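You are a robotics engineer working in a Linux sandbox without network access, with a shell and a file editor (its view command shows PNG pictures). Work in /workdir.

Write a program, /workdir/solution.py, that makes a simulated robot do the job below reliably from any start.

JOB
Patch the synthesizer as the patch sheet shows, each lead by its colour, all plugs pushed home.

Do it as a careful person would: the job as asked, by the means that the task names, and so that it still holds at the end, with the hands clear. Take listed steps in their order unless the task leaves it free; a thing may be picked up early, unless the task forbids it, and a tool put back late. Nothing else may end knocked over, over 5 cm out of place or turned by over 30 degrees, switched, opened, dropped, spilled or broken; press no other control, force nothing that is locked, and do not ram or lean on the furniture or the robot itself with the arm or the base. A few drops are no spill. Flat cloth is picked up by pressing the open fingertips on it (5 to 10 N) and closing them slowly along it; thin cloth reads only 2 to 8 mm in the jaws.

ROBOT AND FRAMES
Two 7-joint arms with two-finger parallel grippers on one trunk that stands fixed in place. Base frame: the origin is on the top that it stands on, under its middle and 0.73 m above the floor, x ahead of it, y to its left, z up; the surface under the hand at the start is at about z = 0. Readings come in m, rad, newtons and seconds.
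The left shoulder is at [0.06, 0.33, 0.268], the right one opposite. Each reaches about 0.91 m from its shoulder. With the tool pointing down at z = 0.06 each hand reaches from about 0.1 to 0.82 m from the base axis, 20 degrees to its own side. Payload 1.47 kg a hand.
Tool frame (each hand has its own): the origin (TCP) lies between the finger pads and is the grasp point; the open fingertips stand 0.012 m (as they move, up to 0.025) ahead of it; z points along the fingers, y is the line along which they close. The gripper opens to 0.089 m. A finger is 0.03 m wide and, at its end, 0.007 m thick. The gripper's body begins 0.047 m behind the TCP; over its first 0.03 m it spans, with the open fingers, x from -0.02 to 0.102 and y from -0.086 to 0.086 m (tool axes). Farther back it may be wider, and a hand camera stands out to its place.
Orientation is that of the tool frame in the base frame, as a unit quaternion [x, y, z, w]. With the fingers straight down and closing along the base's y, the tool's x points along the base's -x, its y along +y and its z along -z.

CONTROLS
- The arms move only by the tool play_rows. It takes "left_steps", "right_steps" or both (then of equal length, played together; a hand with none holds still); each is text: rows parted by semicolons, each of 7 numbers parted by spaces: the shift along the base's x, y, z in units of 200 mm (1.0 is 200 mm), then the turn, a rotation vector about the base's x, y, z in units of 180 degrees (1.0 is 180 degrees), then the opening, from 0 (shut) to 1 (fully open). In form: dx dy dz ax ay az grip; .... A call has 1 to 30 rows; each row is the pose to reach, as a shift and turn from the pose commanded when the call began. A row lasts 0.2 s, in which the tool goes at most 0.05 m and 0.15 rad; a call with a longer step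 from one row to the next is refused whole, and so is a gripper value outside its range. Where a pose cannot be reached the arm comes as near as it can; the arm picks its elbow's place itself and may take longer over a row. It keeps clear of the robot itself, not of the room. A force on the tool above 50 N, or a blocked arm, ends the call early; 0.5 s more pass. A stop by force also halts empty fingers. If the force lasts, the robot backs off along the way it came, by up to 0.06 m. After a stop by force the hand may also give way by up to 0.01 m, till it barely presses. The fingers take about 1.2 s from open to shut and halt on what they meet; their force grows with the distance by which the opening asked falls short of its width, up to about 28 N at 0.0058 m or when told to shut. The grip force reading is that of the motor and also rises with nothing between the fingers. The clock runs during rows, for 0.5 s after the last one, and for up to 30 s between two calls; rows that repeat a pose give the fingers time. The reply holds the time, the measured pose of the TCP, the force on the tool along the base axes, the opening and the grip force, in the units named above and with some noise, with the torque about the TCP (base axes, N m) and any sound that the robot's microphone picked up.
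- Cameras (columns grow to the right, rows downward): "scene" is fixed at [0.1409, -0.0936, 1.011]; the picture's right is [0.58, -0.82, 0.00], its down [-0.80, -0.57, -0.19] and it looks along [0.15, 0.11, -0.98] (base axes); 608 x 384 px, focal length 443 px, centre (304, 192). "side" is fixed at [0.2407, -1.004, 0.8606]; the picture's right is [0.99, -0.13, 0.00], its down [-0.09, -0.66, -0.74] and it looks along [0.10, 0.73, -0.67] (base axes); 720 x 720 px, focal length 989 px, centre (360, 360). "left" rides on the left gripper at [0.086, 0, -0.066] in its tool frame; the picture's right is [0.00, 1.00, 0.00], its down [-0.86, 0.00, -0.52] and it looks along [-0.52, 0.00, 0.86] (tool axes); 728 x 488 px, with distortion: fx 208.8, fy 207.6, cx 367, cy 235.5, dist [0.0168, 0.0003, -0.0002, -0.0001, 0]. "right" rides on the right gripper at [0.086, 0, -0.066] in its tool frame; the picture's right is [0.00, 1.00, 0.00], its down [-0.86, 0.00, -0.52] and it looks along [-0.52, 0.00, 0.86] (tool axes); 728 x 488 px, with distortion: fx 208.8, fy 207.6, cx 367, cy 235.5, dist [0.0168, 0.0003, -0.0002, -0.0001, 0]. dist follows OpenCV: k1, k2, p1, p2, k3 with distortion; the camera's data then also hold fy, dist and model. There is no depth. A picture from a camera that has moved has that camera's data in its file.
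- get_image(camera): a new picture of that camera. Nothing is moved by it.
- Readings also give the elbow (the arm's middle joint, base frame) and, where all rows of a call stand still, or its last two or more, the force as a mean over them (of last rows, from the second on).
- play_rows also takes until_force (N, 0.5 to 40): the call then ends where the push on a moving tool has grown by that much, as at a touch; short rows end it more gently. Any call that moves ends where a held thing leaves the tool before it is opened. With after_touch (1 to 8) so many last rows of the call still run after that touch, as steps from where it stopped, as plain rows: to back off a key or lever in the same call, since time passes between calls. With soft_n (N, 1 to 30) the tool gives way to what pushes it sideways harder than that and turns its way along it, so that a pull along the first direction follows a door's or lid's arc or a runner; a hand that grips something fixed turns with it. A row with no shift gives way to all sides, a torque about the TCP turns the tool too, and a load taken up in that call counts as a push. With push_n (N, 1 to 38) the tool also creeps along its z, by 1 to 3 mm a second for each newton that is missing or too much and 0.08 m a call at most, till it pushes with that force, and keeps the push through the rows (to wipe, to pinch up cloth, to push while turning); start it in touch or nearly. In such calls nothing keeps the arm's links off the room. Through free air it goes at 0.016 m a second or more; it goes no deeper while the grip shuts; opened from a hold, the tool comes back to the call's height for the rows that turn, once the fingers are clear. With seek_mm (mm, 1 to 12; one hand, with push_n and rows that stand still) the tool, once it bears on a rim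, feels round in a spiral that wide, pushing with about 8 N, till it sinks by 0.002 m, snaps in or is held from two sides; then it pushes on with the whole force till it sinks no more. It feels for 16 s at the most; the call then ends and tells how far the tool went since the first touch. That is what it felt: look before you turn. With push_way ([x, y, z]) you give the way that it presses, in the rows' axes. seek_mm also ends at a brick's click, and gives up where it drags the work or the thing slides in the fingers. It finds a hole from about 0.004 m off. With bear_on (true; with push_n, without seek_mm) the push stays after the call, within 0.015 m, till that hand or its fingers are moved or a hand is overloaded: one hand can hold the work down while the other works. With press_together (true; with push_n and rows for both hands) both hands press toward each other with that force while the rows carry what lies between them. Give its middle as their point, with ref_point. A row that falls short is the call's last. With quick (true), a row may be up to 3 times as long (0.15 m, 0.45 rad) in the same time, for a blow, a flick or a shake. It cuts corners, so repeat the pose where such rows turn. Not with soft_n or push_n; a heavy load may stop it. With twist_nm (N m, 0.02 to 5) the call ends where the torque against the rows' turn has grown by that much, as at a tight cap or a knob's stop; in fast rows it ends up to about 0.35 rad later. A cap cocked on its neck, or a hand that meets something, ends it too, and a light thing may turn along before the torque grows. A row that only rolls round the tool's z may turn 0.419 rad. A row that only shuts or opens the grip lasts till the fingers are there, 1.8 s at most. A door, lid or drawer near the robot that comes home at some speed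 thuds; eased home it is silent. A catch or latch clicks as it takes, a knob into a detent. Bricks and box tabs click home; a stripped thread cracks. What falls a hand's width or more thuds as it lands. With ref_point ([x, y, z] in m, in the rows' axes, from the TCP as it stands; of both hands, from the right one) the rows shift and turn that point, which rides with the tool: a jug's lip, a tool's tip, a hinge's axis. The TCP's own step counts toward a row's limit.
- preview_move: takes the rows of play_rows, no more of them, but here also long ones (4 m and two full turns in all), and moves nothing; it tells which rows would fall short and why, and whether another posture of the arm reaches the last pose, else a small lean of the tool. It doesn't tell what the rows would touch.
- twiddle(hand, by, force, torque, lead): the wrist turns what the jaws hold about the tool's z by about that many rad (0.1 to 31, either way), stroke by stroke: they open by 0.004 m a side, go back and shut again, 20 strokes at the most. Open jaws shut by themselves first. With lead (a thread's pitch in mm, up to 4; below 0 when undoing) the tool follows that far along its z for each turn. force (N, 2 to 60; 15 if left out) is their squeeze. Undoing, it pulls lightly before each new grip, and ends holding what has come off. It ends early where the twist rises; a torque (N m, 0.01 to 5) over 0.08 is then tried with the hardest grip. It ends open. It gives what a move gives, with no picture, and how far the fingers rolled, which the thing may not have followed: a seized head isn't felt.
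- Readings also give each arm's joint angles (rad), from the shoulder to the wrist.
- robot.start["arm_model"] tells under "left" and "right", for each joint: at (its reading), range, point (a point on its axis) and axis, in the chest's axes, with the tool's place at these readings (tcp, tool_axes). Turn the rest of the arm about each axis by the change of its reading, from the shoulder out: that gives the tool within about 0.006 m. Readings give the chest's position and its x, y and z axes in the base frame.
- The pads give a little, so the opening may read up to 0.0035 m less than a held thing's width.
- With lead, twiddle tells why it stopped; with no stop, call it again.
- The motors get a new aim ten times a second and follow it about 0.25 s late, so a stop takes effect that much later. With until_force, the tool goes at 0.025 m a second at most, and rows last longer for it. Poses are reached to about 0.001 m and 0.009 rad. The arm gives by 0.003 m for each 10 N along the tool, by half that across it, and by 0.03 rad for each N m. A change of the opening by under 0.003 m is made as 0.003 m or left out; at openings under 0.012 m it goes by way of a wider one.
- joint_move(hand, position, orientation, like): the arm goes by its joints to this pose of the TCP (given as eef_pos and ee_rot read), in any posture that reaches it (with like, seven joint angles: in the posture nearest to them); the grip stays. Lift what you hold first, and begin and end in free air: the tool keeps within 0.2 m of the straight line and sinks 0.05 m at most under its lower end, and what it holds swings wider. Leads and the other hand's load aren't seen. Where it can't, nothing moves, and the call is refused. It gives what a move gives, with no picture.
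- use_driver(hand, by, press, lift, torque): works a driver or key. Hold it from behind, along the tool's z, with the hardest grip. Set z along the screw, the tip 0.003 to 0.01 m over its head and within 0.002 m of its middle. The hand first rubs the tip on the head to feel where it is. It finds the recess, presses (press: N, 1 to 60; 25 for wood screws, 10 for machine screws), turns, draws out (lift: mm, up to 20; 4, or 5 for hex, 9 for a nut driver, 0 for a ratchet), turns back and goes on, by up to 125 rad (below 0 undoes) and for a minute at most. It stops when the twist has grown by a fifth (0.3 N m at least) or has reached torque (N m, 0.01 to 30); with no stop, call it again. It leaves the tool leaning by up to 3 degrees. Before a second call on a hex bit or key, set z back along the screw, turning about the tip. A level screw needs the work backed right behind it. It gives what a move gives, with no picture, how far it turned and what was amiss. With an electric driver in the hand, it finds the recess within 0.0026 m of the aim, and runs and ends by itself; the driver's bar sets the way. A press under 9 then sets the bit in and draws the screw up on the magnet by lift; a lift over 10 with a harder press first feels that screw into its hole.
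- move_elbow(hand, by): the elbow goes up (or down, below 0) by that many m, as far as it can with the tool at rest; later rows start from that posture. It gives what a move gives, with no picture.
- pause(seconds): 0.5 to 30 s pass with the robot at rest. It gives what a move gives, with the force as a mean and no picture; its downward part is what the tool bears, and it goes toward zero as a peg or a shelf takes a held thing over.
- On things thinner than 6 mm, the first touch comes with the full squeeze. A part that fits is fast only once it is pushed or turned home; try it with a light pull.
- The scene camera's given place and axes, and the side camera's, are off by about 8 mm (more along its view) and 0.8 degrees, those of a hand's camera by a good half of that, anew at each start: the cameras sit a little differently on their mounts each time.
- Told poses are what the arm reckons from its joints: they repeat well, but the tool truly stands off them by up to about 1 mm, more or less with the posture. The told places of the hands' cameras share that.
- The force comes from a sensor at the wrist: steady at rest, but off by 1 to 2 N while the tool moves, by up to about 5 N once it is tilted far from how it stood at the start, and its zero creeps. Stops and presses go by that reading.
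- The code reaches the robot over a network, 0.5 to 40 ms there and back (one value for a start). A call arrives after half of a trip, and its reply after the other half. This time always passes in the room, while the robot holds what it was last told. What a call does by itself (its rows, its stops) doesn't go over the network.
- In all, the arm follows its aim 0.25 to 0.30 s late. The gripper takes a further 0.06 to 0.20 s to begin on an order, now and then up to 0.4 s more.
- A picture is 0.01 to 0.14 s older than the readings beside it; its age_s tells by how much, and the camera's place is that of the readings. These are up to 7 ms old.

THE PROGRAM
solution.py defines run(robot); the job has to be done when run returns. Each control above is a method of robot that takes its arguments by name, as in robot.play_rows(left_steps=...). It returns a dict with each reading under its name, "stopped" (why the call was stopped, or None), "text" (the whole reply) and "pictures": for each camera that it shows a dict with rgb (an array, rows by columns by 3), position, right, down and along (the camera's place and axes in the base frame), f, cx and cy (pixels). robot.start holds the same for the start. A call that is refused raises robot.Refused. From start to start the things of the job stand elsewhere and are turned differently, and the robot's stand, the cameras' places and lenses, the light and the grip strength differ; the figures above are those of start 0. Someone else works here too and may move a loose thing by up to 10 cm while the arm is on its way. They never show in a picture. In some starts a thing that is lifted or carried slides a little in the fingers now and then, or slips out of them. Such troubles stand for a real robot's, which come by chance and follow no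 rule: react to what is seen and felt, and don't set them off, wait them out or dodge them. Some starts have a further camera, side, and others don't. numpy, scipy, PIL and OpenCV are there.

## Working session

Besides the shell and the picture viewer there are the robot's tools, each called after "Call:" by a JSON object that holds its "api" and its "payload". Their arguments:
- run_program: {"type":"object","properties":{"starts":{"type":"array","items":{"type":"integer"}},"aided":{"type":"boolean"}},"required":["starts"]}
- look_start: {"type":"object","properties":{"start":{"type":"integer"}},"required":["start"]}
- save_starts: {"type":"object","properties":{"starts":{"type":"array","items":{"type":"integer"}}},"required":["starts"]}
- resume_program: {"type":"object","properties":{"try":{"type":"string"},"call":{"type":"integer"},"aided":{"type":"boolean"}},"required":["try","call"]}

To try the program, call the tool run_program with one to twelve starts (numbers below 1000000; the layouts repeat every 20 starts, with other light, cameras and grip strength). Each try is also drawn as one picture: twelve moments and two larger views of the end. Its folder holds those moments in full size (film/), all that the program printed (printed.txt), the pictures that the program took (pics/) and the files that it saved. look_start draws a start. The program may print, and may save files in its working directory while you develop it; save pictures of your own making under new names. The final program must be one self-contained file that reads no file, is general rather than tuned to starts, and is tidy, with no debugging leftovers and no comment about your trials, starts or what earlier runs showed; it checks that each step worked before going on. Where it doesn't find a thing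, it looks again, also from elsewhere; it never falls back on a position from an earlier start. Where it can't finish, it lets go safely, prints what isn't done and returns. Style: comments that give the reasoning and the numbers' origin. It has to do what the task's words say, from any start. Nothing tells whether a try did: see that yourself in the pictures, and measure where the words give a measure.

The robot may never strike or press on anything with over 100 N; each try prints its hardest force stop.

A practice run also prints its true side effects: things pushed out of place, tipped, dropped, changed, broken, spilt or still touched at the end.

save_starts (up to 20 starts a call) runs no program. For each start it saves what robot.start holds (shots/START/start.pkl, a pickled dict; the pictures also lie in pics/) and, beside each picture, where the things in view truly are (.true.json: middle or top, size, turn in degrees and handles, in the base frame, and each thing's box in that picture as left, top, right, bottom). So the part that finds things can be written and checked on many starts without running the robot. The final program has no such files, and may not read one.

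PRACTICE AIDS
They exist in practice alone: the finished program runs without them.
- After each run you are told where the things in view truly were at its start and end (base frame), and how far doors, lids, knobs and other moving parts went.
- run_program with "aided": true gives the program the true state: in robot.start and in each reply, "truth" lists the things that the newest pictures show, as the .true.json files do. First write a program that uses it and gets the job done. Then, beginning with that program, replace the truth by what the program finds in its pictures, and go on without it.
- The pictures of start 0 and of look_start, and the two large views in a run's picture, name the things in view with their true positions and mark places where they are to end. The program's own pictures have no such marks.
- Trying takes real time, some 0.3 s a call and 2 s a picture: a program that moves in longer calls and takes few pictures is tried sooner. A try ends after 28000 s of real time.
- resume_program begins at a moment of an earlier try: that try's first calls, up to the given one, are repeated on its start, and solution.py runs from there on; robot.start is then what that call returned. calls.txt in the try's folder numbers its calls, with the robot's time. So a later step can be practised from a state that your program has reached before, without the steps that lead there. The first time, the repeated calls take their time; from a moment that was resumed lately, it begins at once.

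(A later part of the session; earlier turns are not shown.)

```bash
cd /workdir && cat src/a_head.py && cat src/c_move.py
```

```text
"""Patch a desktop synthesizer as its patch sheet shows.

The hand cameras find the panel, calibrate themselves on its jack rings and read the sheet.
A lead's first plug is taken by its barrel with the hand leaning over the cord, so that it can be
stood upright over its jack. A plug that lies too awkwardly for that, as the second one mostly
does, is taken as it lies; the other hand then holds its pin while the fingers swing in line
with it. The tip feels for the jack, and the plug is pushed until it is heard to snap home.
At the end the cameras check that every plug stands in its jack at the height of home.

Lengths are in metres, forces in newtons, and angles in degrees except for the joints'.
"""
import contextlib
import functools
import itertools
from collections import namedtuple

import cv2
import numpy as np
from scipy.optimize import least_squares
from scipy.spatial.transform import Rotation

X, Y, Z = np.eye(3)
RANDOM = np.random.default_rng(0)
DOWN = np.diag([-1.0, 1.0, -1.0])  # the tool's axes with the fingers straight down

# The things, as measured in rectified pictures. The synthesizer's frame has its origin on the
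# bench under the middle of the case, with x away from the robot and y to the left.
BOARD_Z, PANEL_Z = 0.009, 0.0665
BOARD = ((-0.160, -0.370, -0.1), (0.160, 0.370, BOARD_Z))
DOORPOST = (-0.256, 0.5, 0)  # where the wall at the bench's left end gives way to a doorway
CASE = ((-0.098, -0.164, -0.1), (0.098, 0.164, PANEL_Z))
CHEEKS = (((-0.098, 0.150, -0.1), (0.098, 0.164, 0.070)),
          ((-0.098, -0.164, -0.1), (0.098, -0.150, 0.070)))
KNOBS = ((0.036, -0.137, 0.0), (0.060, 0.137, 0.081))
ROWS = {"OUT": -0.006, "IN": -0.061}
JACKS = {(row, column): np.array([x, 0.125 - 0.05 * column, PANEL_Z])
         for row, x in ROWS.items() for column in range(6)}
RING = (0.0040, 0.0086)  # inner and outer radius of the bright ring round a jack

# The sheet leans back by 60 degrees and draws the six modules in the panel's own order.
SHEET_WIDTH, SHEET_LENGTH, SHEET_LEAN = 0.42, 0.304, 60
SHEET_PITCH, SHEET_ROWS, SHEET_HEADER = 0.0645, {"OUT": 0.1746, "IN": 0.124}, 0.254

# A plug, along its axis from the middle of its coloured barrel toward the tip.
TAIL, SHOULDER, COLLAR, TIP = -0.0305, -0.0165, 0.0185, 0.0485
BARREL_RADIUS, PIN_RADIUS = 0.0075, 0.0032
HOME_Z = PANEL_Z + COLLAR  # the barrel's middle once the collar is down on the jack
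# Most cords of seated plugs arch up to 0.17 m, but between two plugs a loop can stand 0.28 m high.
OVER_PLUGS, OVER_CORDS, OVER_LOOPS = 0.125, 0.195, 0.285
# How far apart a lead's two tails may be taken: its 0.42 m, less the bends round the fingers.
LEASH = 0.32
TUG = 3.5  # over the force reading's noise in motion, and a third of what drags the synthesizer

# Each lead's hue with its tolerance, and the saturation that tells it from the most similar
# things near by (the wall and the board's rim for yellow, the bench mat for green). In the
# hand's shadow the light is warmer, which takes green down to a hue of about 104.
COLOURS = {"red": (358, 14, 0.47), "yellow": (49, 11, 0.54),
           "green": (126, 31, 0.42), "blue": (226, 24, 0.40)}

Plug = namedtuple("Plug", "centre axis")  # the barrel's middle, and the way the tip points
Pose = namedtuple("Pose", "at axes")      # a frame's origin and its axes as columns

# A hand camera's nominal place in its tool frame (right, down and along as columns).
CAMERA = Pose(np.array([0.086, 0, -0.066]),
              np.array([[0, 1, 0], [-0.856, 0, -0.517], [-0.517, 0, 0.856]]).T)


class Trouble(Exception):
    """A step did not work; the caller may look again and retry."""


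class Refusal(Trouble):
    """The robot would not make a move, and has stayed where it was."""


def unit(v):
    return v / np.linalg.norm(v, axis=-1, keepdims=True)


def turn(axis, degrees):
    return Rotation.from_rotvec(np.radians(degrees) * unit(np.asarray(axis, float))).as_matrix()


def angle_between(a, b):
    return np.degrees(np.arccos(np.clip(np.sum(unit(a) * unit(b), axis=-1), -1, 1)))


def turn_between(a, b):
    """The rotation vector (rad) that takes the axes a to the axes b."""
    return Rotation.from_matrix(b @ a.T).as_rotvec()


def to_world(frame, points):
    return np.asarray(points) @ frame.axes.T + frame.at


def to_frame(frame, points):
    return (np.asarray(points) - frame.at) @ frame.axes


def box_corners(box):
    return np.array(list(itertools.product(*zip(*box))))


def box_distance(points, box):
    low, high = np.array(box)
    beyond = np.maximum(low - points, points - high)
    return np.linalg.norm(np.maximum(beyond, 0), axis=-1) + np.minimum(beyond.max(axis=-1), 0)


def segment_distance(points, a, b):
    share = np.clip((points - a) @ (b - a) / np.sum((b - a) ** 2), 0, 1)
    return np.linalg.norm(points - a - share[..., None] * (b - a), axis=-1)


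def plug_points(plug, start=TAIL, end=TIP):
    return plug.centre + np.linspace(start, end, 10)[:, None] * plug.axis


def gripper_boxes(opening):
    """The gripper's outline in the tool frame, measured in side views; the fingertips first."""
    w = opening / 2
    finger = [((-0.0155, w, 0.012), (0.0155, w + 0.007, 0.025)),
              ((-0.0155, w, -0.018), (0.0155, w + 0.0135, 0.012)),
              ((-0.012, w, -0.030), (0.012, w + 0.022, -0.018)),
              ((-0.012, w, -0.038), (0.012, w + 0.036, -0.030)),
              ((-0.012, w, -0.075), (0.012, w + 0.050, -0.038))]
    boxes = []
    for (x0, y0, z0), (x1, y1, z1) in finger:
        boxes += [((x0, y0, z0), (x1, y1, z1)), ((x0, -y1, z0), (x1, -y0, z1))]
    return boxes + [((-0.026, -0.040, -0.075), (0.026, 0.040, -0.050)),   # palm
                    ((-0.038, -0.052, -0.158), (0.038, 0.052, -0.075)),   # body
                    ((-0.038, -0.038, -0.200), (0.038, 0.038, -0.158)),   # flange
                    ((-0.057, -0.017, -0.122), (-0.035, 0.017, -0.084)),  # box on the body
                    ((0.035, -0.013, -0.130), (0.085, 0.013, -0.090)),    # camera bracket
                    ((0.076, -0.013, -0.100), (0.108, 0.013, -0.068))]    # camera


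# ---------------------------------------------------------------------------------- moving

@functools.lru_cache(maxsize=None)
def gripper_points(opening):
    """Points over the gripper's outline; the first 16 are the corners of the fingertips."""
    boxes = gripper_boxes(opening)
    points = [box_corners(box) for box in boxes[:2]]
    for box in boxes[2:]:
        ticks = [np.linspace(a, b, int(np.ceil((b - a) / 0.02)) + 1) for a, b in zip(*box)]
        grid = np.array(list(itertools.product(*ticks)))
        points.append(grid[box_distance(grid, box) > -1e-6])
    return np.concatenate(points)


def stack(poses):
    return Pose(np.array([pose.at for pose in poses]), np.array([pose.axes for pose in poses]))


def carry_points(tools, points):
    """Points given in the tool frame, for each of a stack of tool poses."""
    return tools.at[:, None] + points @ tools.axes.transpose(0, 2, 1)


def gaps(a, b):
    """The distance from each point of a to each point of b."""
    return np.linalg.norm(a[..., None, :] - b[..., None, :, :], axis=-1)


def blend(a, b, pivot=np.zeros(3)):
    """Poses after a and up to b, 25 mm or 0.15 rad apart; the tool's point pivot goes straight."""
    start, end, spin = to_world(a, pivot), to_world(b, pivot), turn_between(a.axes, b.axes)
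    count = int(max(np.linalg.norm(end - start) / 0.025, np.linalg.norm(spin) / 0.15)) + 1
    poses = []
    for share in np.arange(1, count + 1) / count:
        axes = Rotation.from_rotvec(spin * share).as_matrix() @ a.axes
        poses.append(Pose(start + share * (end - start) - axes @ pivot, axes))
    return poses


def through(marks):
    return [pose for a, b in zip(marks, marks[1:]) for pose in blend(a, b)]


def raised(pose, by):
    return Pose(pose.at + by * Z, pose.axes)


def shortfall(value, wanted):
    """0 where the value is as large as wanted, rising to 1 where it is nothing."""
    return np.maximum(1 - value / wanted, 0)


def heard(reading, sound):
    return any("heard" in line and sound in line for line in reading["text"].splitlines())


class Scene:
    """Where things are, and how much room they leave."""

    def __init__(self):
        self.synth = self.sheet = None
        self.seated = {}  # jack: colour
        self.loose = {}   # colour: plugs last seen lying about
        self.failed_grips = []  # where the fingertips were in the grips that came to nothing
        self.doorpost = np.array([0.1, 0.42, 0])  # until it is known, as near as the arm allows

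    def jack(self, jack):
        return to_world(self.synth, JACKS[jack])

    def ground(self, points, margin=0):
        """The height of the highest surface within a margin of each point's plumb line."""
        local = to_frame(self.synth, points)[..., :2]
        height = np.zeros(local.shape[:-1])
        for low, high in (BOARD, CASE, *CHEEKS):
            height[np.all((local + margin > low[:2]) & (local - margin < high[:2]), axis=-1)] = high[2]
        return height

    def room(self, points):
        """Each point's distance from the bench, the board, the synthesizer and the sheet."""
        if self.synth is None:
            return points[..., 2] - 0.2  # until it is seen, keep well over the work
        local = to_frame(self.synth, points)
        room = functools.reduce(np.minimum, (box_distance(local, box) for box in
                                             (BOARD, CASE, KNOBS, *CHEEKS)), points[..., 2])
        # Until the sheet is read, all the room behind the board may be taken by it.
        sheet = self.sheet or Pose(to_world(self.synth, 0.16 * X), self.synth.axes)
        paper = Pose(sheet.at, sheet.axes @ turn(Y, -SHEET_LEAN))
        half = SHEET_WIDTH / 2 if self.sheet else 0.5
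        return np.minimum(room, box_distance(to_frame(paper, points),
                                             ((0, -half, -0.2), (SHEET_LENGTH, half, 0))))

    def side_room(self, points):
        """Distance from the wall, and from bounds in its doorway and past the bench's open end."""
        x, y, _ = self.doorpost
        return np.min([box_distance(points, ((x, y, -1), (2, 2, 2))),
                       y + 0.12 - points[..., 1], points[..., 1] + 0.66], axis=0)

    @property
    def ceiling(self):
        """The height over all cords."""
        looped = len(set(self.seated.values())) < len(self.seated)
        return OVER_LOOPS if looped else OVER_CORDS

    def cord_room(self, points):
        """Distance from the space that the cords of seated plugs arch through."""
        if not self.seated:
            return np.full(points.shape[:-1], np.inf)
        local = to_frame(self.synth, points)
        wide = ((-0.2, -0.33, 0), (0.2, 0.33, OVER_CORDS - 0.015))
        tall = ((-0.15, -0.2, 0), (0.13, 0.2, self.ceiling - 0.015))
        return np.minimum(box_distance(local, wide), box_distance(local, tall))

    def plug_obstacles(self, but=None):
        """Points along the plugs that stand or lie about."""
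        plugs = [Plug(self.jack(jack) + (HOME_Z - PANEL_Z) * Z, -Z) for jack in self.seated]
        plugs += [plug for plugs in self.loose.values() for plug in plugs if plug is not but]
        return np.concatenate([np.zeros((0, 3))] + [plug_points(plug) for plug in plugs])

    def cord_stems(self):
        """Points along the seated plugs' cords, which rise straight for some 4 cm."""
        return np.array([self.jack(jack) + height * Z for jack in self.seated
                         for height in np.arange(0.055, 0.095, 0.008)]).reshape(-1, 3)

    def hand_room(self, tools, opening, but=None):
        """The least room round the gripper at each tool pose; its tips may touch the ground."""
        points = carry_points(tools, gripper_points(opening))
        room = self.room(points[:, 16:]).min(axis=1)
        if self.synth is None:
            return room
        plugs = gripper_distances(tools, opening, self.plug_obstacles(but)) - BARREL_RADIUS
        return np.minimum(room, plugs.min(axis=1, initial=np.inf))


def gripper_distances(tools, opening, points):
    """The distance of each point from the gripper, at each tool pose."""
    local = (points - tools.at[:, None]) @ tools.axes
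    return functools.reduce(np.minimum, (box_distance(local, box) for box in gripper_boxes(opening)))


class Arm:
    """An arm's kinematics, for many postures at once. The third joint is the spare one."""

    SIX, SEVEN = [0, 1, 3, 4, 5, 6], list(range(7))  # the joints without and with the spare one
    BENDS = np.linspace(-0.9, 0.9, 7)  # farther bends bring the shoulder near a singular posture
    # The arm's shape was carved from its silhouettes. Balls stand for the upper arm, the elbow (2),
    # the forearm's root (2) and tube (2), the wrist's side plate (2) and housing (2), and the hand.
    RADII = np.array([0.06, 0.055, 0.052, 0.052, 0.05, 0.05, 0.05, 0.048, 0.048, 0.048, 0.052,
                      0.055, 0.065, 0.04, 0.03])
    WRIST, FLANGE, PALM = 7, 11, 12  # their places among the balls
    BASE_RADIUS = 0.06
    # The side plates' rounded rims stand out past the balls: each one's hinge, its middle from
    # the wrist (along the forearm, along that hinge and across both), and its radius.
    RIMS = ((3, (-0.3425, 0.097, -0.0775), 0.048), (3, (-0.26, 0.097, 0), 0.048),
            (5, (-0.075, 0.07, 0), 0.039), (5, (0, 0.073, 0), 0.039))
    ROUNDING = 0.015

    def __init__(self, start, name):
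        model = start["arm_model"][name]
        chest = Pose(np.array(start["chest position"]), np.array(start["chest axes"]).T)
        self.told = np.array(model["at"])
        self.low, self.high = np.array(model["range"]).T
        self.high[3] = 3.04  # folded farther, the elbow brings the arm too near itself
        self.points = to_world(chest, model["point"])
        self.ways = unit(np.array(model["axis"]) @ chest.axes.T)
        self.tool = Pose(to_world(chest, model["tcp"]), Rotation.from_matrix(
            chest.axes @ np.array(model["tool_axes"]).T).as_matrix())
        self.crosses = np.array([np.cross(np.eye(3), way) for way in self.ways])
        self.sense = np.sign(self.ways[0, 2])  # one arm's rolling joints count the other way round
        self.side = 1 if name == "left" else -1

    def forward(self, joints):
        """The tool poses, and a point on each joint's axis and its direction."""
        angles = (np.atleast_2d(joints) - self.told)[..., None, None]
        turns = (np.eye(3) + np.sin(angles) * self.crosses
                 + (1 - np.cos(angles)) * (self.crosses @ self.crosses))
        axes, shift = np.tile(np.eye(3), (len(turns), 1, 1)), np.zeros((len(turns), 3))
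        points, ways = np.empty((2, len(turns), 7, 3))
        for i in range(7):
            points[:, i], ways[:, i] = axes @ self.points[i] + shift, axes @ self.ways[i]
            axes = axes @ turns[:, i]
            shift = points[:, i] - axes @ self.points[i]
        return Pose(axes @ self.tool.at + shift, axes @ self.tool.axes), points, ways
< truncated lines 321-494 >
...      choices.append(options.argmin(axis=1))
            before, totals = layer, options.min(axis=1) + cost
        lane, path = totals.argmin(), []
        for layer, choice in zip(layers[::-1], choices[::-1]):
            path.append(layer[lane])
            lane = choice[lane]
        return np.array(path[::-1]), totals.min()

    def swing(self, start, end):
        """Postures straight between two, if they keep the hand clear of everything."""
        path = np.linspace(start, end, int(np.abs(end - start).max() / 0.1) + 2)[1:]
        tools = self.arm.forward(path)[0]
        cords = self.scene.cord_room(carry_points(tools, self.outline))
        apart = gripper_distances(tools, self.opening, to_world(self.other.pose, self.other.outline))
        clear = ((cords.min(axis=1) > 0) & (apart.min(axis=1) > 0.02)
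                 & (self.scene.hand_room(tools, self.opening) > 0.02))
        # Leaving a tight place is allowed, but not coming into another.
        if clear.argmax() < 4 and clear[clear.argmax():].all():
            return path if np.isfinite(self.costs(path, start=start)).all() else None
        return None

    def way_to(self, goal, tries=0):
        """Postures that lead to a goal: straight, by the parking place, or by random stops."""
        path = self.swing(self.joints, goal)
        if path is not None:
            return path
        stops = [self.parked, self.parked * (1, 1, 1, 1, 1, 1, 0)]
        for share in np.linspace(0.1, 0.7, tries):
            stray = RANDOM.normal(0, 0.25, 7) + RANDOM.normal(0, 0.3) * np.array([-1, 0, 1, 0, 0, 0, 0])
            stops.append(self.joints + share * (goal - self.joints) + stray)
        reached = [self.joints[None]]
        for stop in stops:
            nearest = np.argmin([np.abs(path[-1] - stop)[:6].max() for path in reached])
            for path in (reached[i] for i in sorted({0, nearest})):
                leg = self.swing(path[-1], stop)
                if leg is not None:
                    reached.append(np.concatenate([path, leg]))
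                    rest = self.swing(stop, goal)
                    if rest is not None:
                        return np.concatenate([reached[-1][1:], rest])
                    break
        return None

    def follow(self, path, stray=0.008):
        """Go through a run of postures, in hops from which the run strays but little."""
        path = np.vstack([self.joints, path])
        places = self.arm.forward(path)[0].at
        done = 0
        while done < len(path) - 1:
            hop = done + 1
            while hop < len(path) - 1 and np.abs(path[hop + 1] - path[done]).max() < 0.9:
                straight = np.linspace(path[done], path[hop + 1], 30)
                strays = places[done:hop + 2, None] - self.arm.forward(straight)[0].at
                if (np.linalg.norm(strays, axis=2).min(axis=1).max() > stray
                        or np.isinf(self.costs(straight[2::3], start=path[done])).any()):
                    break
                hop += 1
            self.hop(self.arm.tool_at(path[hop]), path[hop])
            done = hop

    def hop(self, pose, joints):
        self.job.call("joint_move", hand=self.name, position=pose.at.tolist(),
                      orientation=Rotation.from_matrix(pose.axes).as_quat().tolist(),
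                      like=joints.tolist())
        self.check()

    def travel(self, goal):
        """Take the hand up from where it is and over to a posture."""
        self.rise()
        path = self.way_to(goal)
        if path is None:
            self.other.park()
            path = self.way_to(goal, 100)
        if path is None:
            raise Trouble(f"the {self.name} arm has no clear way")
        self.follow(path)

    def choose_parking(self):
        """Where the wall is near, the parked arm has to keep its elbow in."""
        joints, cost = self.best_postures(self.arm.forward(self.PARKED)[0], self.PARKED[None])
        if np.isfinite(cost[0]):
            self.parked = joints[0]

    @property
    def is_parked(self):
        return np.abs(self.joints - self.parked).max() < 0.2

    def park(self):
        if self.is_parked:
            return
        self.rise()
        for _ in range(3):
            path = self.way_to(self.parked, 150)
            if path is not None:
                self.follow(path)
                return
            # There is more room higher up and toward the parking place.
            way = unit(unit(self.arm.tool_at(self.parked).at - self.pose.at) + Z)
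            self.glide(Pose(self.pose.at + 0.05 * way, self.pose.axes))
        raise Trouble(f"the {self.name} arm has no clear way back")

    def headroom(self, pose):
        """How far the hand has to go up from a pose to be over the cords."""
        return self.scene.ceiling - to_world(pose, self.outline)[:, 2].min()

    def way_up(self):
        """Poses up over the cords and the postures for them, if any. At the end of its reach the
        hand has to draw back toward its parking place as it rises."""
        start, by = self.pose, self.headroom(self.pose)
        back = unit((self.arm.tool_at(self.parked).at - start.at) * (1, 1, 0))
        straight = blend(start, raised(start, by))
        for drift in (0, 0.04, 0.08, 0.14):
            poses = [Pose(pose.at + drift * i / len(straight) * back, pose.axes)
                     for i, pose in enumerate(straight)]
            path, cost = self.route(poses, self.joints)
            if np.isfinite(cost):
                return poses, path
        return straight, None

    def rise(self):
        """Take the hand up over the cords. One that runs round a finger catches on the pad's
        upper edge, so at a tug the hand steps aside, each time another way, and tries again."""
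        start = self.pose
        for bearing in (0, 180, 90, 270, 45, 225, 135, 315):
            if self.headroom(self.pose) < 0.012:
                return
            poses, path = self.way_up()
            if path is not None and self.scene.cord_room(to_world(self.pose, self.outline)).min() > 0:
                self.follow(path)
                return
            if self.creep(poses, 3):
                return
            print(f"The {self.name} hand is held back on its way up.")
            step = 0.05 * turn(Z, bearing) @ unit(start.axes[:, 0] * (1, 1, 0) + 1e-6)
            self.slide(Pose(np.append((start.at + step)[:2], self.pose.at[2]), start.axes), touch=3)
        raise Trouble(f"the {self.name} hand cannot get free of a cord")

    def glide(self, goal, pivot=np.zeros(3)):
        """A straight move that is too long to leave the elbow to the robot."""
        path, cost = self.route(blend(self.pose, goal, pivot), self.joints)
        if not np.isfinite(cost):
            raise Trouble(f"the {self.name} arm has no room for a straight move")
        self.follow(path, 0.002)

    def creep(self, poses, touch=TUG, back=3, step=0.01):
        """Go slowly through the poses, and tell whether that was done without a push or tug of
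        touch (N). After one, the hand goes back along its way by so many poses."""
        path, cost = self.route(poses, self.joints)
        trail, before = [self.pose, *poses], self.read("wrist_force")
        for first in range(0, len(poses), 4):
            last = min(first + 4, len(poses))
            touched, force = self.slide(*poses[first:last], step=step, touch=touch), self.read("wrist_force")
            # A pull may also build up over several calls, each of which measures anew.
            touched |= (np.linalg.norm(force - before) > touch + 2
                        and np.linalg.norm(force) > np.linalg.norm(before))
            if touched or np.linalg.norm(self.pose.at - trail[last].at) > 0.012:
                near = min(range(first, last + 1),
                           key=lambda i: np.linalg.norm(trail[i].at - self.pose.at))
                if back:
                    self.creep(trail[:max(near, 1)][::-1][:back], 8, 0)
                return False
            # The robot has picked the elbow's place; swing it back to the planned one.
            if np.isfinite(cost) and np.abs(self.joints - path[last - 1]).max() > 0.25:
                self.bend_to(path[last - 1, 2])
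        return True

    def bend_to(self, bend):
        """Swing the elbow round, with the tool at rest."""
        path = self.arm.solve(self.pose, self.arm.bent(self.joints, np.linspace(self.joints[2], bend, 8)))
        if np.isfinite(self.costs(path, start=self.joints)).all():
            with contextlib.suppress(Refusal):  # the tool is in its place either way
                self.follow(path[1:], 0.003)

    def mind_wall(self, goals):
        """In rows the robot turns its joints as little as it can, wherever that takes the elbow.
        If it would be toward the wall, first swing the elbow to where it will stay clear."""
        bends = np.append(self.joints[2], Arm.BENDS)
        runs = [self.arm.solve(self.pose, self.arm.bent(self.joints, bends))]
        for pose in through([self.pose, *goals]):
            runs.append(self.arm.solve(pose, runs[-1], Arm.SEVEN))
        room = self.wall_room(self.arm.forward(np.concatenate(runs[1:])))
        room = np.nan_to_num(room.reshape(len(runs) - 1, len(bends), -1).min(axis=(0, 2)), nan=-1)
        if -1 < room[0] < 0.02:
            merits = np.minimum(room, 0.035) - 0.01 * np.abs(bends - bends[0])
            merits[np.isinf(self.costs(runs[0], start=self.joints))] = -np.inf
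            if merits.argmax() > 0:
                self.bend_to(bends[merits.argmax()])

    def slide(self, *goals, step=0.01, touch=None):
        """Short straight moves. With touch (N) they end at that push, and tell whether they did."""
        if np.linalg.norm(goals[-1].at - self.pose.at) > 0.02:
            self.mind_wall(goals)
        now, rows = self.pose, [np.zeros(6)]
        for goal in goals:
            row = np.concatenate([goal.at - now.at, turn_between(now.axes, goal.axes)])
            shift, spin = np.linalg.norm((row - rows[-1]).reshape(2, 3), axis=1)
            count = min(int(max(shift / step, spin / 0.08)) + 1, 29 // len(goals))
            rows += list(np.linspace(rows[-1], row, count + 1)[1:])
        rows = np.array(rows[1:] + rows[-1:])  # the last row lets the arm settle
        self.play(rows / np.repeat([0.2, np.pi], 3), **({"until_force": touch} if touch else {}))
        return self.check(touch)

    def feel_down(self, by, step=0.002, touch=3):
        """Go down until something is touched, and tell whether it was. As a stop takes 0.25 s to
        act, steps of 2 mm keep the push on something hard under 20 N."""
        count = int(by / (25 * step)) + 1
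        return any(self.slide(raised(self.pose, -by / count), step=step, touch=touch)
                   for _ in range(count))

    def grip(self, opening):
        self.asked, self.held = opening, None
        self.play([np.zeros(6)] * 2)

    def close_on(self, plug, thin=False):
        """Grip a plug by its 15 mm barrel, or by its pin or sleeve, which are about 6 mm thin."""
        self.grip(0)
        if not (0.003 if thin else 0.012) < self.width < 0.018:
            raise Trouble(f"the {self.name} hand did not close on the plug")
        self.held, self.span = in_tool(self.pose, plug), self.width

    def press(self, force, rows, **options):
        """Push straight down; tells whether a plug was heard to snap home."""
        self.play([np.zeros(6)] * rows, push_n=force, push_way=[0, 0, -1], **options)
        return heard(self.job.reading, "snap")

    def play(self, rows, **options):
        grip = min(self.asked / 0.089, 1.0)
        text = "; ".join(" ".join(f"{value:.5f}" for value in (*row, grip)) for row in rows)
        self.job.call("play_rows", **{f"{self.name}_steps": text}, **options)

    def check(self, touch=None):
        """Whether the last move ended at the touch asked for; any other stop is trouble."""
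        stopped = self.job.reading["stopped"]
        if self.held is not None and self.width < self.span - 0.003:
            raise Trouble("the plug slipped out of the grip")
        if stopped and not (touch is True or touch and "as was asked" in stopped):
            raise Trouble(f"the {self.name} arm was stopped: {stopped}")
        return bool(stopped)

    def look(self):
        picture = self.job.robot.get_image(camera=self.name)["pictures"][self.name]
        return View(picture, self.camera, [(hand.pose, hand.width) for hand in (self, self.other)])

    def look_at(self, target, distance, dislike):
        """Take the empty hand where its camera sees the target, and take a picture.

        dislike gives a cost for each direction from the target to the camera.
        """
        self.rise()
        ways = np.array([turn(Z, bearing) @ turn(Y, -height) @ X for height in range(25, 90, 10)
                         for bearing in range(0, 360, 15 if height < 60 else 30)])
        eyes = np.concatenate([target + ways * distance * more for more in (1, 1.2, 1.4)])
        eye_costs = np.tile(dislike(ways), 3) + np.repeat([0, 0.4, 0.8], len(ways))
        eye_costs += 5 * behind_case(self.scene.synth, target + 0.008 * Z, eyes)
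        tilts = list(itertools.product(range(-30, 91, 30), (-30, -15, 0, 15), (-30, 0, 30)))
        turns = np.array([turn(Z, self.side * yaw) @ turn(Y, pitch) @ turn(X, roll) @ DOWN
                          for yaw, pitch, roll in tilts])
        # The camera's picture is clear of the fingers above its middle row.
        local = (target - eyes)[:, None, None] @ turns @ CAMERA.axes
        right, down = (local[..., 0, i] / np.maximum(local[..., 0, 2], 1e-3) for i in (0, 1))
        costs = (eye_costs[:, None] + 0.3 * right ** 2 + (down + 0.3) ** 2
                 + 0.2 * (1 + turns[:, 2, 2]))
        places = eyes[:, None] - turns @ CAMERA.at
        lowest = places[..., 2] + (turns[:, 2] @ gripper_points(self.opening).T).min(axis=1)
        cords = self.scene.cord_room(places + 0.025 * turns[..., 2])
        costs[(np.abs(right) > 1) | (down < -0.75) | (down > -0.08) | (lowest < 0.19)
              | (cords < 0.015)] = np.inf
        order = np.argsort(costs, axis=None)[:np.isfinite(costs).sum()]
        for batch in np.array_split(order[:900], 6):
            i, j = np.unravel_index(batch, costs.shape)
            joints, awkward = self.best_postures(Pose(places[i, j], turns[j]))
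            totals = costs[i, j] + awkward + 0.15 * np.abs(joints - self.joints).max(axis=1)
            for k in np.argsort(totals)[:12]:
                path = self.way_to(joints[k]) if np.isfinite(totals[k]) else None
                if path is not None:
                    self.follow(path)
                    return self.look()
        if not self.is_parked:
            self.park()
            return self.look_at(target, distance, dislike)
        raise Trouble(f"the {self.name} hand finds no place to look from")
```

```bash
cd /workdir && sed -n 180,362p src/c_move.py
```

```text
            axes = axes @ turns[:, i]
            shift = points[:, i] - axes @ self.points[i]
        return Pose(axes @ self.tool.at + shift, axes @ self.tool.axes), points, ways

    def tool_at(self, joints):
        return Pose(*(part[0] for part in self.forward(joints)[0]))

    def jacobian(self, tools, points, ways, free=SIX):
        # Turns are weighted by 0.3 m, about the distance from the wrist to the fingertips.
        columns = np.concatenate([np.cross(ways, tools.at[:, None] - points), 0.3 * ways], axis=2)
        return columns[:, free].transpose(0, 2, 1)

    def solve(self, goals, joints, free=SIX):
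        """The postures that reach the goals, from these seeds; NaN where none is found."""
        joints = np.array(joints, float)
        for _ in range(20):
            tools, points, ways = self.forward(joints)
            x, z = tools.axes[..., 0], tools.axes[..., 2]
            roll = np.arctan2(np.sum(z * np.cross(x, goals.axes[..., 0]), axis=1),
                              np.sum(x * goals.axes[..., 0], axis=1))
            spin = np.cross(z, goals.axes[..., 2]) + z * roll[:, None]
            error = np.concatenate([goals.at - tools.at, 0.3 * spin], axis=1)
            there = np.abs(error).max(axis=1) < 1e-4
            if there.all():
                break
            jacobian = self.jacobian(tools, points, ways, free)
            across = jacobian.transpose(0, 2, 1)
            damped = across @ jacobian + 2e-5 * np.eye(len(free))
            step = np.linalg.solve(damped, across @ error[..., None])[..., 0]
            joints[:, free] += step / np.maximum(1, np.abs(step[:, :-1]).max(axis=1) / 0.4)[:, None]
        joints[~there] = np.nan
        return joints

    def bent(self, joints, bends):
        """Seeds for a posture's tool pose at other bends."""
        seeds = np.tile(joints, (len(bends), 1))
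        seeds[:, 0] += seeds[:, 2] - bends
        seeds[:, 2] = bends
        return seeds

    def postures(self, goals):
        """For each goal, the elbow-up posture at each bend."""
        goals = Pose(*(np.repeat(part, len(self.BENDS), axis=0) for part in goals))
        wrist = goals.at - 0.247 * goals.axes[..., 2] - self.points[0]
        seeds = np.tile([0, 0.1, 0, 2.2, 0, 1.0, 0], (len(wrist), 1))
        seeds[:, 2] = np.resize(self.BENDS, len(wrist))
        seeds[:, 0] = np.arctan2(wrist[:, 1], wrist[:, 0]) * self.sense - seeds[:, 2]
        joints = self.solve(goals, seeds)
        joints[:, [4, 6]] = (joints[:, [4, 6]] + np.pi) % (2 * np.pi) - np.pi
        return joints.reshape(-1, len(self.BENDS), 7)

    def balls(self, tools, points, ways):
        elbow, wrist, forearm = points[:, 3], points[:, 4], self.sense * ways[:, 4]
        hinge, wrist_hinge = ways[:, 3], ways[:, 5]
        root = wrist - 0.26 * forearm
        arm = [(points[:, 1] + elbow) / 2, elbow - 0.015 * hinge, elbow + 0.06 * hinge,
               root + 0.06 * hinge, root, root + 0.07 * forearm, root + 0.13 * forearm,
               wrist - 0.065 * forearm + 0.04 * wrist_hinge,
               wrist + 0.04 * wrist_hinge, wrist - 0.01 * wrist_hinge]
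        hand = carry_points(tools, np.array([(0, 0, -0.24), (0, 0, -0.16), (0, 0, -0.07),
                                             (0, 0, -0.005), (0.09, 0, -0.09)]))
        return np.concatenate([np.stack(arm, axis=1), hand], axis=1)

    def rims(self, tools, points, ways):
        circle = np.array([turn(Y, angle) @ X for angle in range(0, 360, 45)])
        forearm, rims = self.sense * ways[:, 4], []
        for joint, middle, radius in self.RIMS:
            axes = np.stack([forearm, ways[:, joint], np.cross(forearm, ways[:, joint])], axis=-1)
            rims.append(carry_points(Pose(points[:, 4], axes), middle + (radius - self.ROUNDING) * circle))
        return np.concatenate(rims, axis=1)

    def base(self, tools, points, ways):
        """Balls round the shoulder, its side plate and its pedestal."""
        shoulder, hinge = points[:, 1], ways[:, 1]
        return np.stack([shoulder + 0.01 * hinge, shoulder - 0.065 * hinge,
                         shoulder - 0.065 * hinge + 0.11 * self.sense * ways[:, 2],
                         shoulder - 0.11 * Z, shoulder - 0.2 * Z], axis=1)


class Hand:
    """Plans and makes one arm's moves. Long moves go by the joints, in short hops that have been
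    checked, since the robot's own choice of elbow takes no heed of the room."""

    PARKED = np.array([0, -0.45, 0, 1.95, 0, 0.7, -2.3])  # at its own side, over the other's way

    def __init__(self, job, name):
        self.job, self.name, self.scene = job, name, job.scene
        self.arm, self.camera = Arm(job.reading, name), Camera()
        self.side = self.arm.side
        self.asked = self.width  # the opening last asked for
        self.held = None         # the plug in the fingers, in the tool frame
        self.span = 0.0          # the opening that was read on that plug
        self.parked, self.other = self.PARKED, None

    def read(self, what):
        return np.array(self.job.reading[f"{self.name}_{what}"])

    @property
    def pose(self):
        return Pose(self.read("eef_pos"), Rotation.from_quat(self.read("ee_rot")).as_matrix())

    @property
    def joints(self):
        return self.read("joint angles")

    @property
    def width(self):
        return float(self.read("gripper_width"))

    @property
    def opening(self):
        return round(self.width, 3)

    @property
    def outline(self):
        """Points over the gripper and the plug that it holds, in the tool frame."""
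        held = [] if self.held is None else [plug_points(self.held)]
        return np.concatenate([gripper_points(self.opening), *held])

    def wall_room(self, state):
        return np.hstack([self.scene.side_room(self.arm.balls(*state)) - Arm.RADII,
                          self.scene.side_room(self.arm.rims(*state)) - Arm.ROUNDING])

    def margins(self, joints, other=None):
        """For each posture, what is left of each thing that the arm needs, as a share of plenty.

        other: the other arm's posture for each, if it will not stand as it does now.
        """
        state = self.arm.forward(joints)
        beside = self.other.arm.forward(self.other.joints if other is None else other)
        balls, radii = self.arm.balls(*state), Arm.RADII
        apart = gaps(balls, self.other.arm.balls(*beside)) - radii[:, None] - radii
        apart[:, Arm.PALM:, Arm.PALM:] = np.inf  # the grippers' outlines are checked instead
        bases = np.minimum(*(gaps(balls[:, Arm.WRIST:], base).min(axis=2) for base in
                             (self.arm.base(*state), self.other.arm.base(*beside))))
        work = (self.scene.room(balls) - radii)[:, :Arm.FLANGE]
        mast = np.linalg.norm(balls[..., :2], axis=-1) - radii
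        slack = np.minimum(joints - self.arm.low, self.arm.high - joints)
        agility = np.linalg.svd(self.arm.jacobian(*state), compute_uv=False)
        needs = ((self.wall_room(state), 0.012, 0.04), (work, 0.01, 0.05), (mast, 0.05, 0.09),
                 (bases - radii[Arm.WRIST:] - Arm.BASE_RADIUS, 0.008, 0.04),
                 (apart.min(axis=2), 0.015, 0.055), (slack, 0.03, 0.2), (agility, 0.015, 0.06))
        return np.column_stack([(value.min(axis=1) - least) / (plenty - least)
                                for value, least, plenty in needs])

    def costs(self, joints, other=None, start=None):
        """How awkward each posture is; infinite where it is not allowed.

        From a start that is itself too tight, the arm may pass through others that are as tight.
        """
        shape, joints = joints.shape[:-1], joints.reshape(-1, 7)
        valid = np.isfinite(joints).all(axis=1)
        joints = np.where(valid[:, None], joints, self.PARKED)
        margins = self.margins(joints, other)
        least = 0 if start is None else np.minimum(self.margins(start[None], other) - 0.25, 0)
        costs = 2 * np.sum(shortfall(margins, 1) ** 2, axis=1) + 0.3 * np.abs(joints[:, 2])
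        return np.where(valid & (margins > least).all(axis=1), costs, np.inf).reshape(shape)

    def best_postures(self, goals, other=None):
        joints = self.arm.postures(goals)
        costs = self.costs(joints, other if other is None or len(other) == 1
                           else np.repeat(other, len(Arm.BENDS), axis=0))
        return joints[np.arange(len(joints)), costs.argmin(axis=1)], costs.min(axis=1)

    def route(self, poses, start, other=None):
        """The easiest unbroken run of postures from start through the poses, and its cost."""
        seeds, layers = self.arm.bent(start, Arm.BENDS), []
        for pose in poses:
            layers.append(self.arm.solve(pose, seeds))
            seeds = np.where(np.isfinite(layers[-1]), layers[-1], seeds)
        costs = self.costs(np.array(layers), other, start)
        costs[:-1] /= len(poses)  # the last posture counts as much as all on the way
        before, totals, choices = start[None], np.zeros(1), []
        for layer, cost in zip(layers, costs):
            jump = np.nan_to_num(np.abs(layer[:, None] - before).max(axis=2), nan=9)
            options = totals + np.where(jump < 0.7, 0.5 * jump ** 2, np.inf)
            choices.append(options.argmin(axis=1))
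            before, totals = layer, options.min(axis=1) + cost
        lane, path = totals.argmin(), []
        for layer, choice in zip(layers[::-1], choices[::-1]):
            path.append(layer[lane])
            lane = choice[lane]
        return np.array(path[::-1]), totals.min()
```

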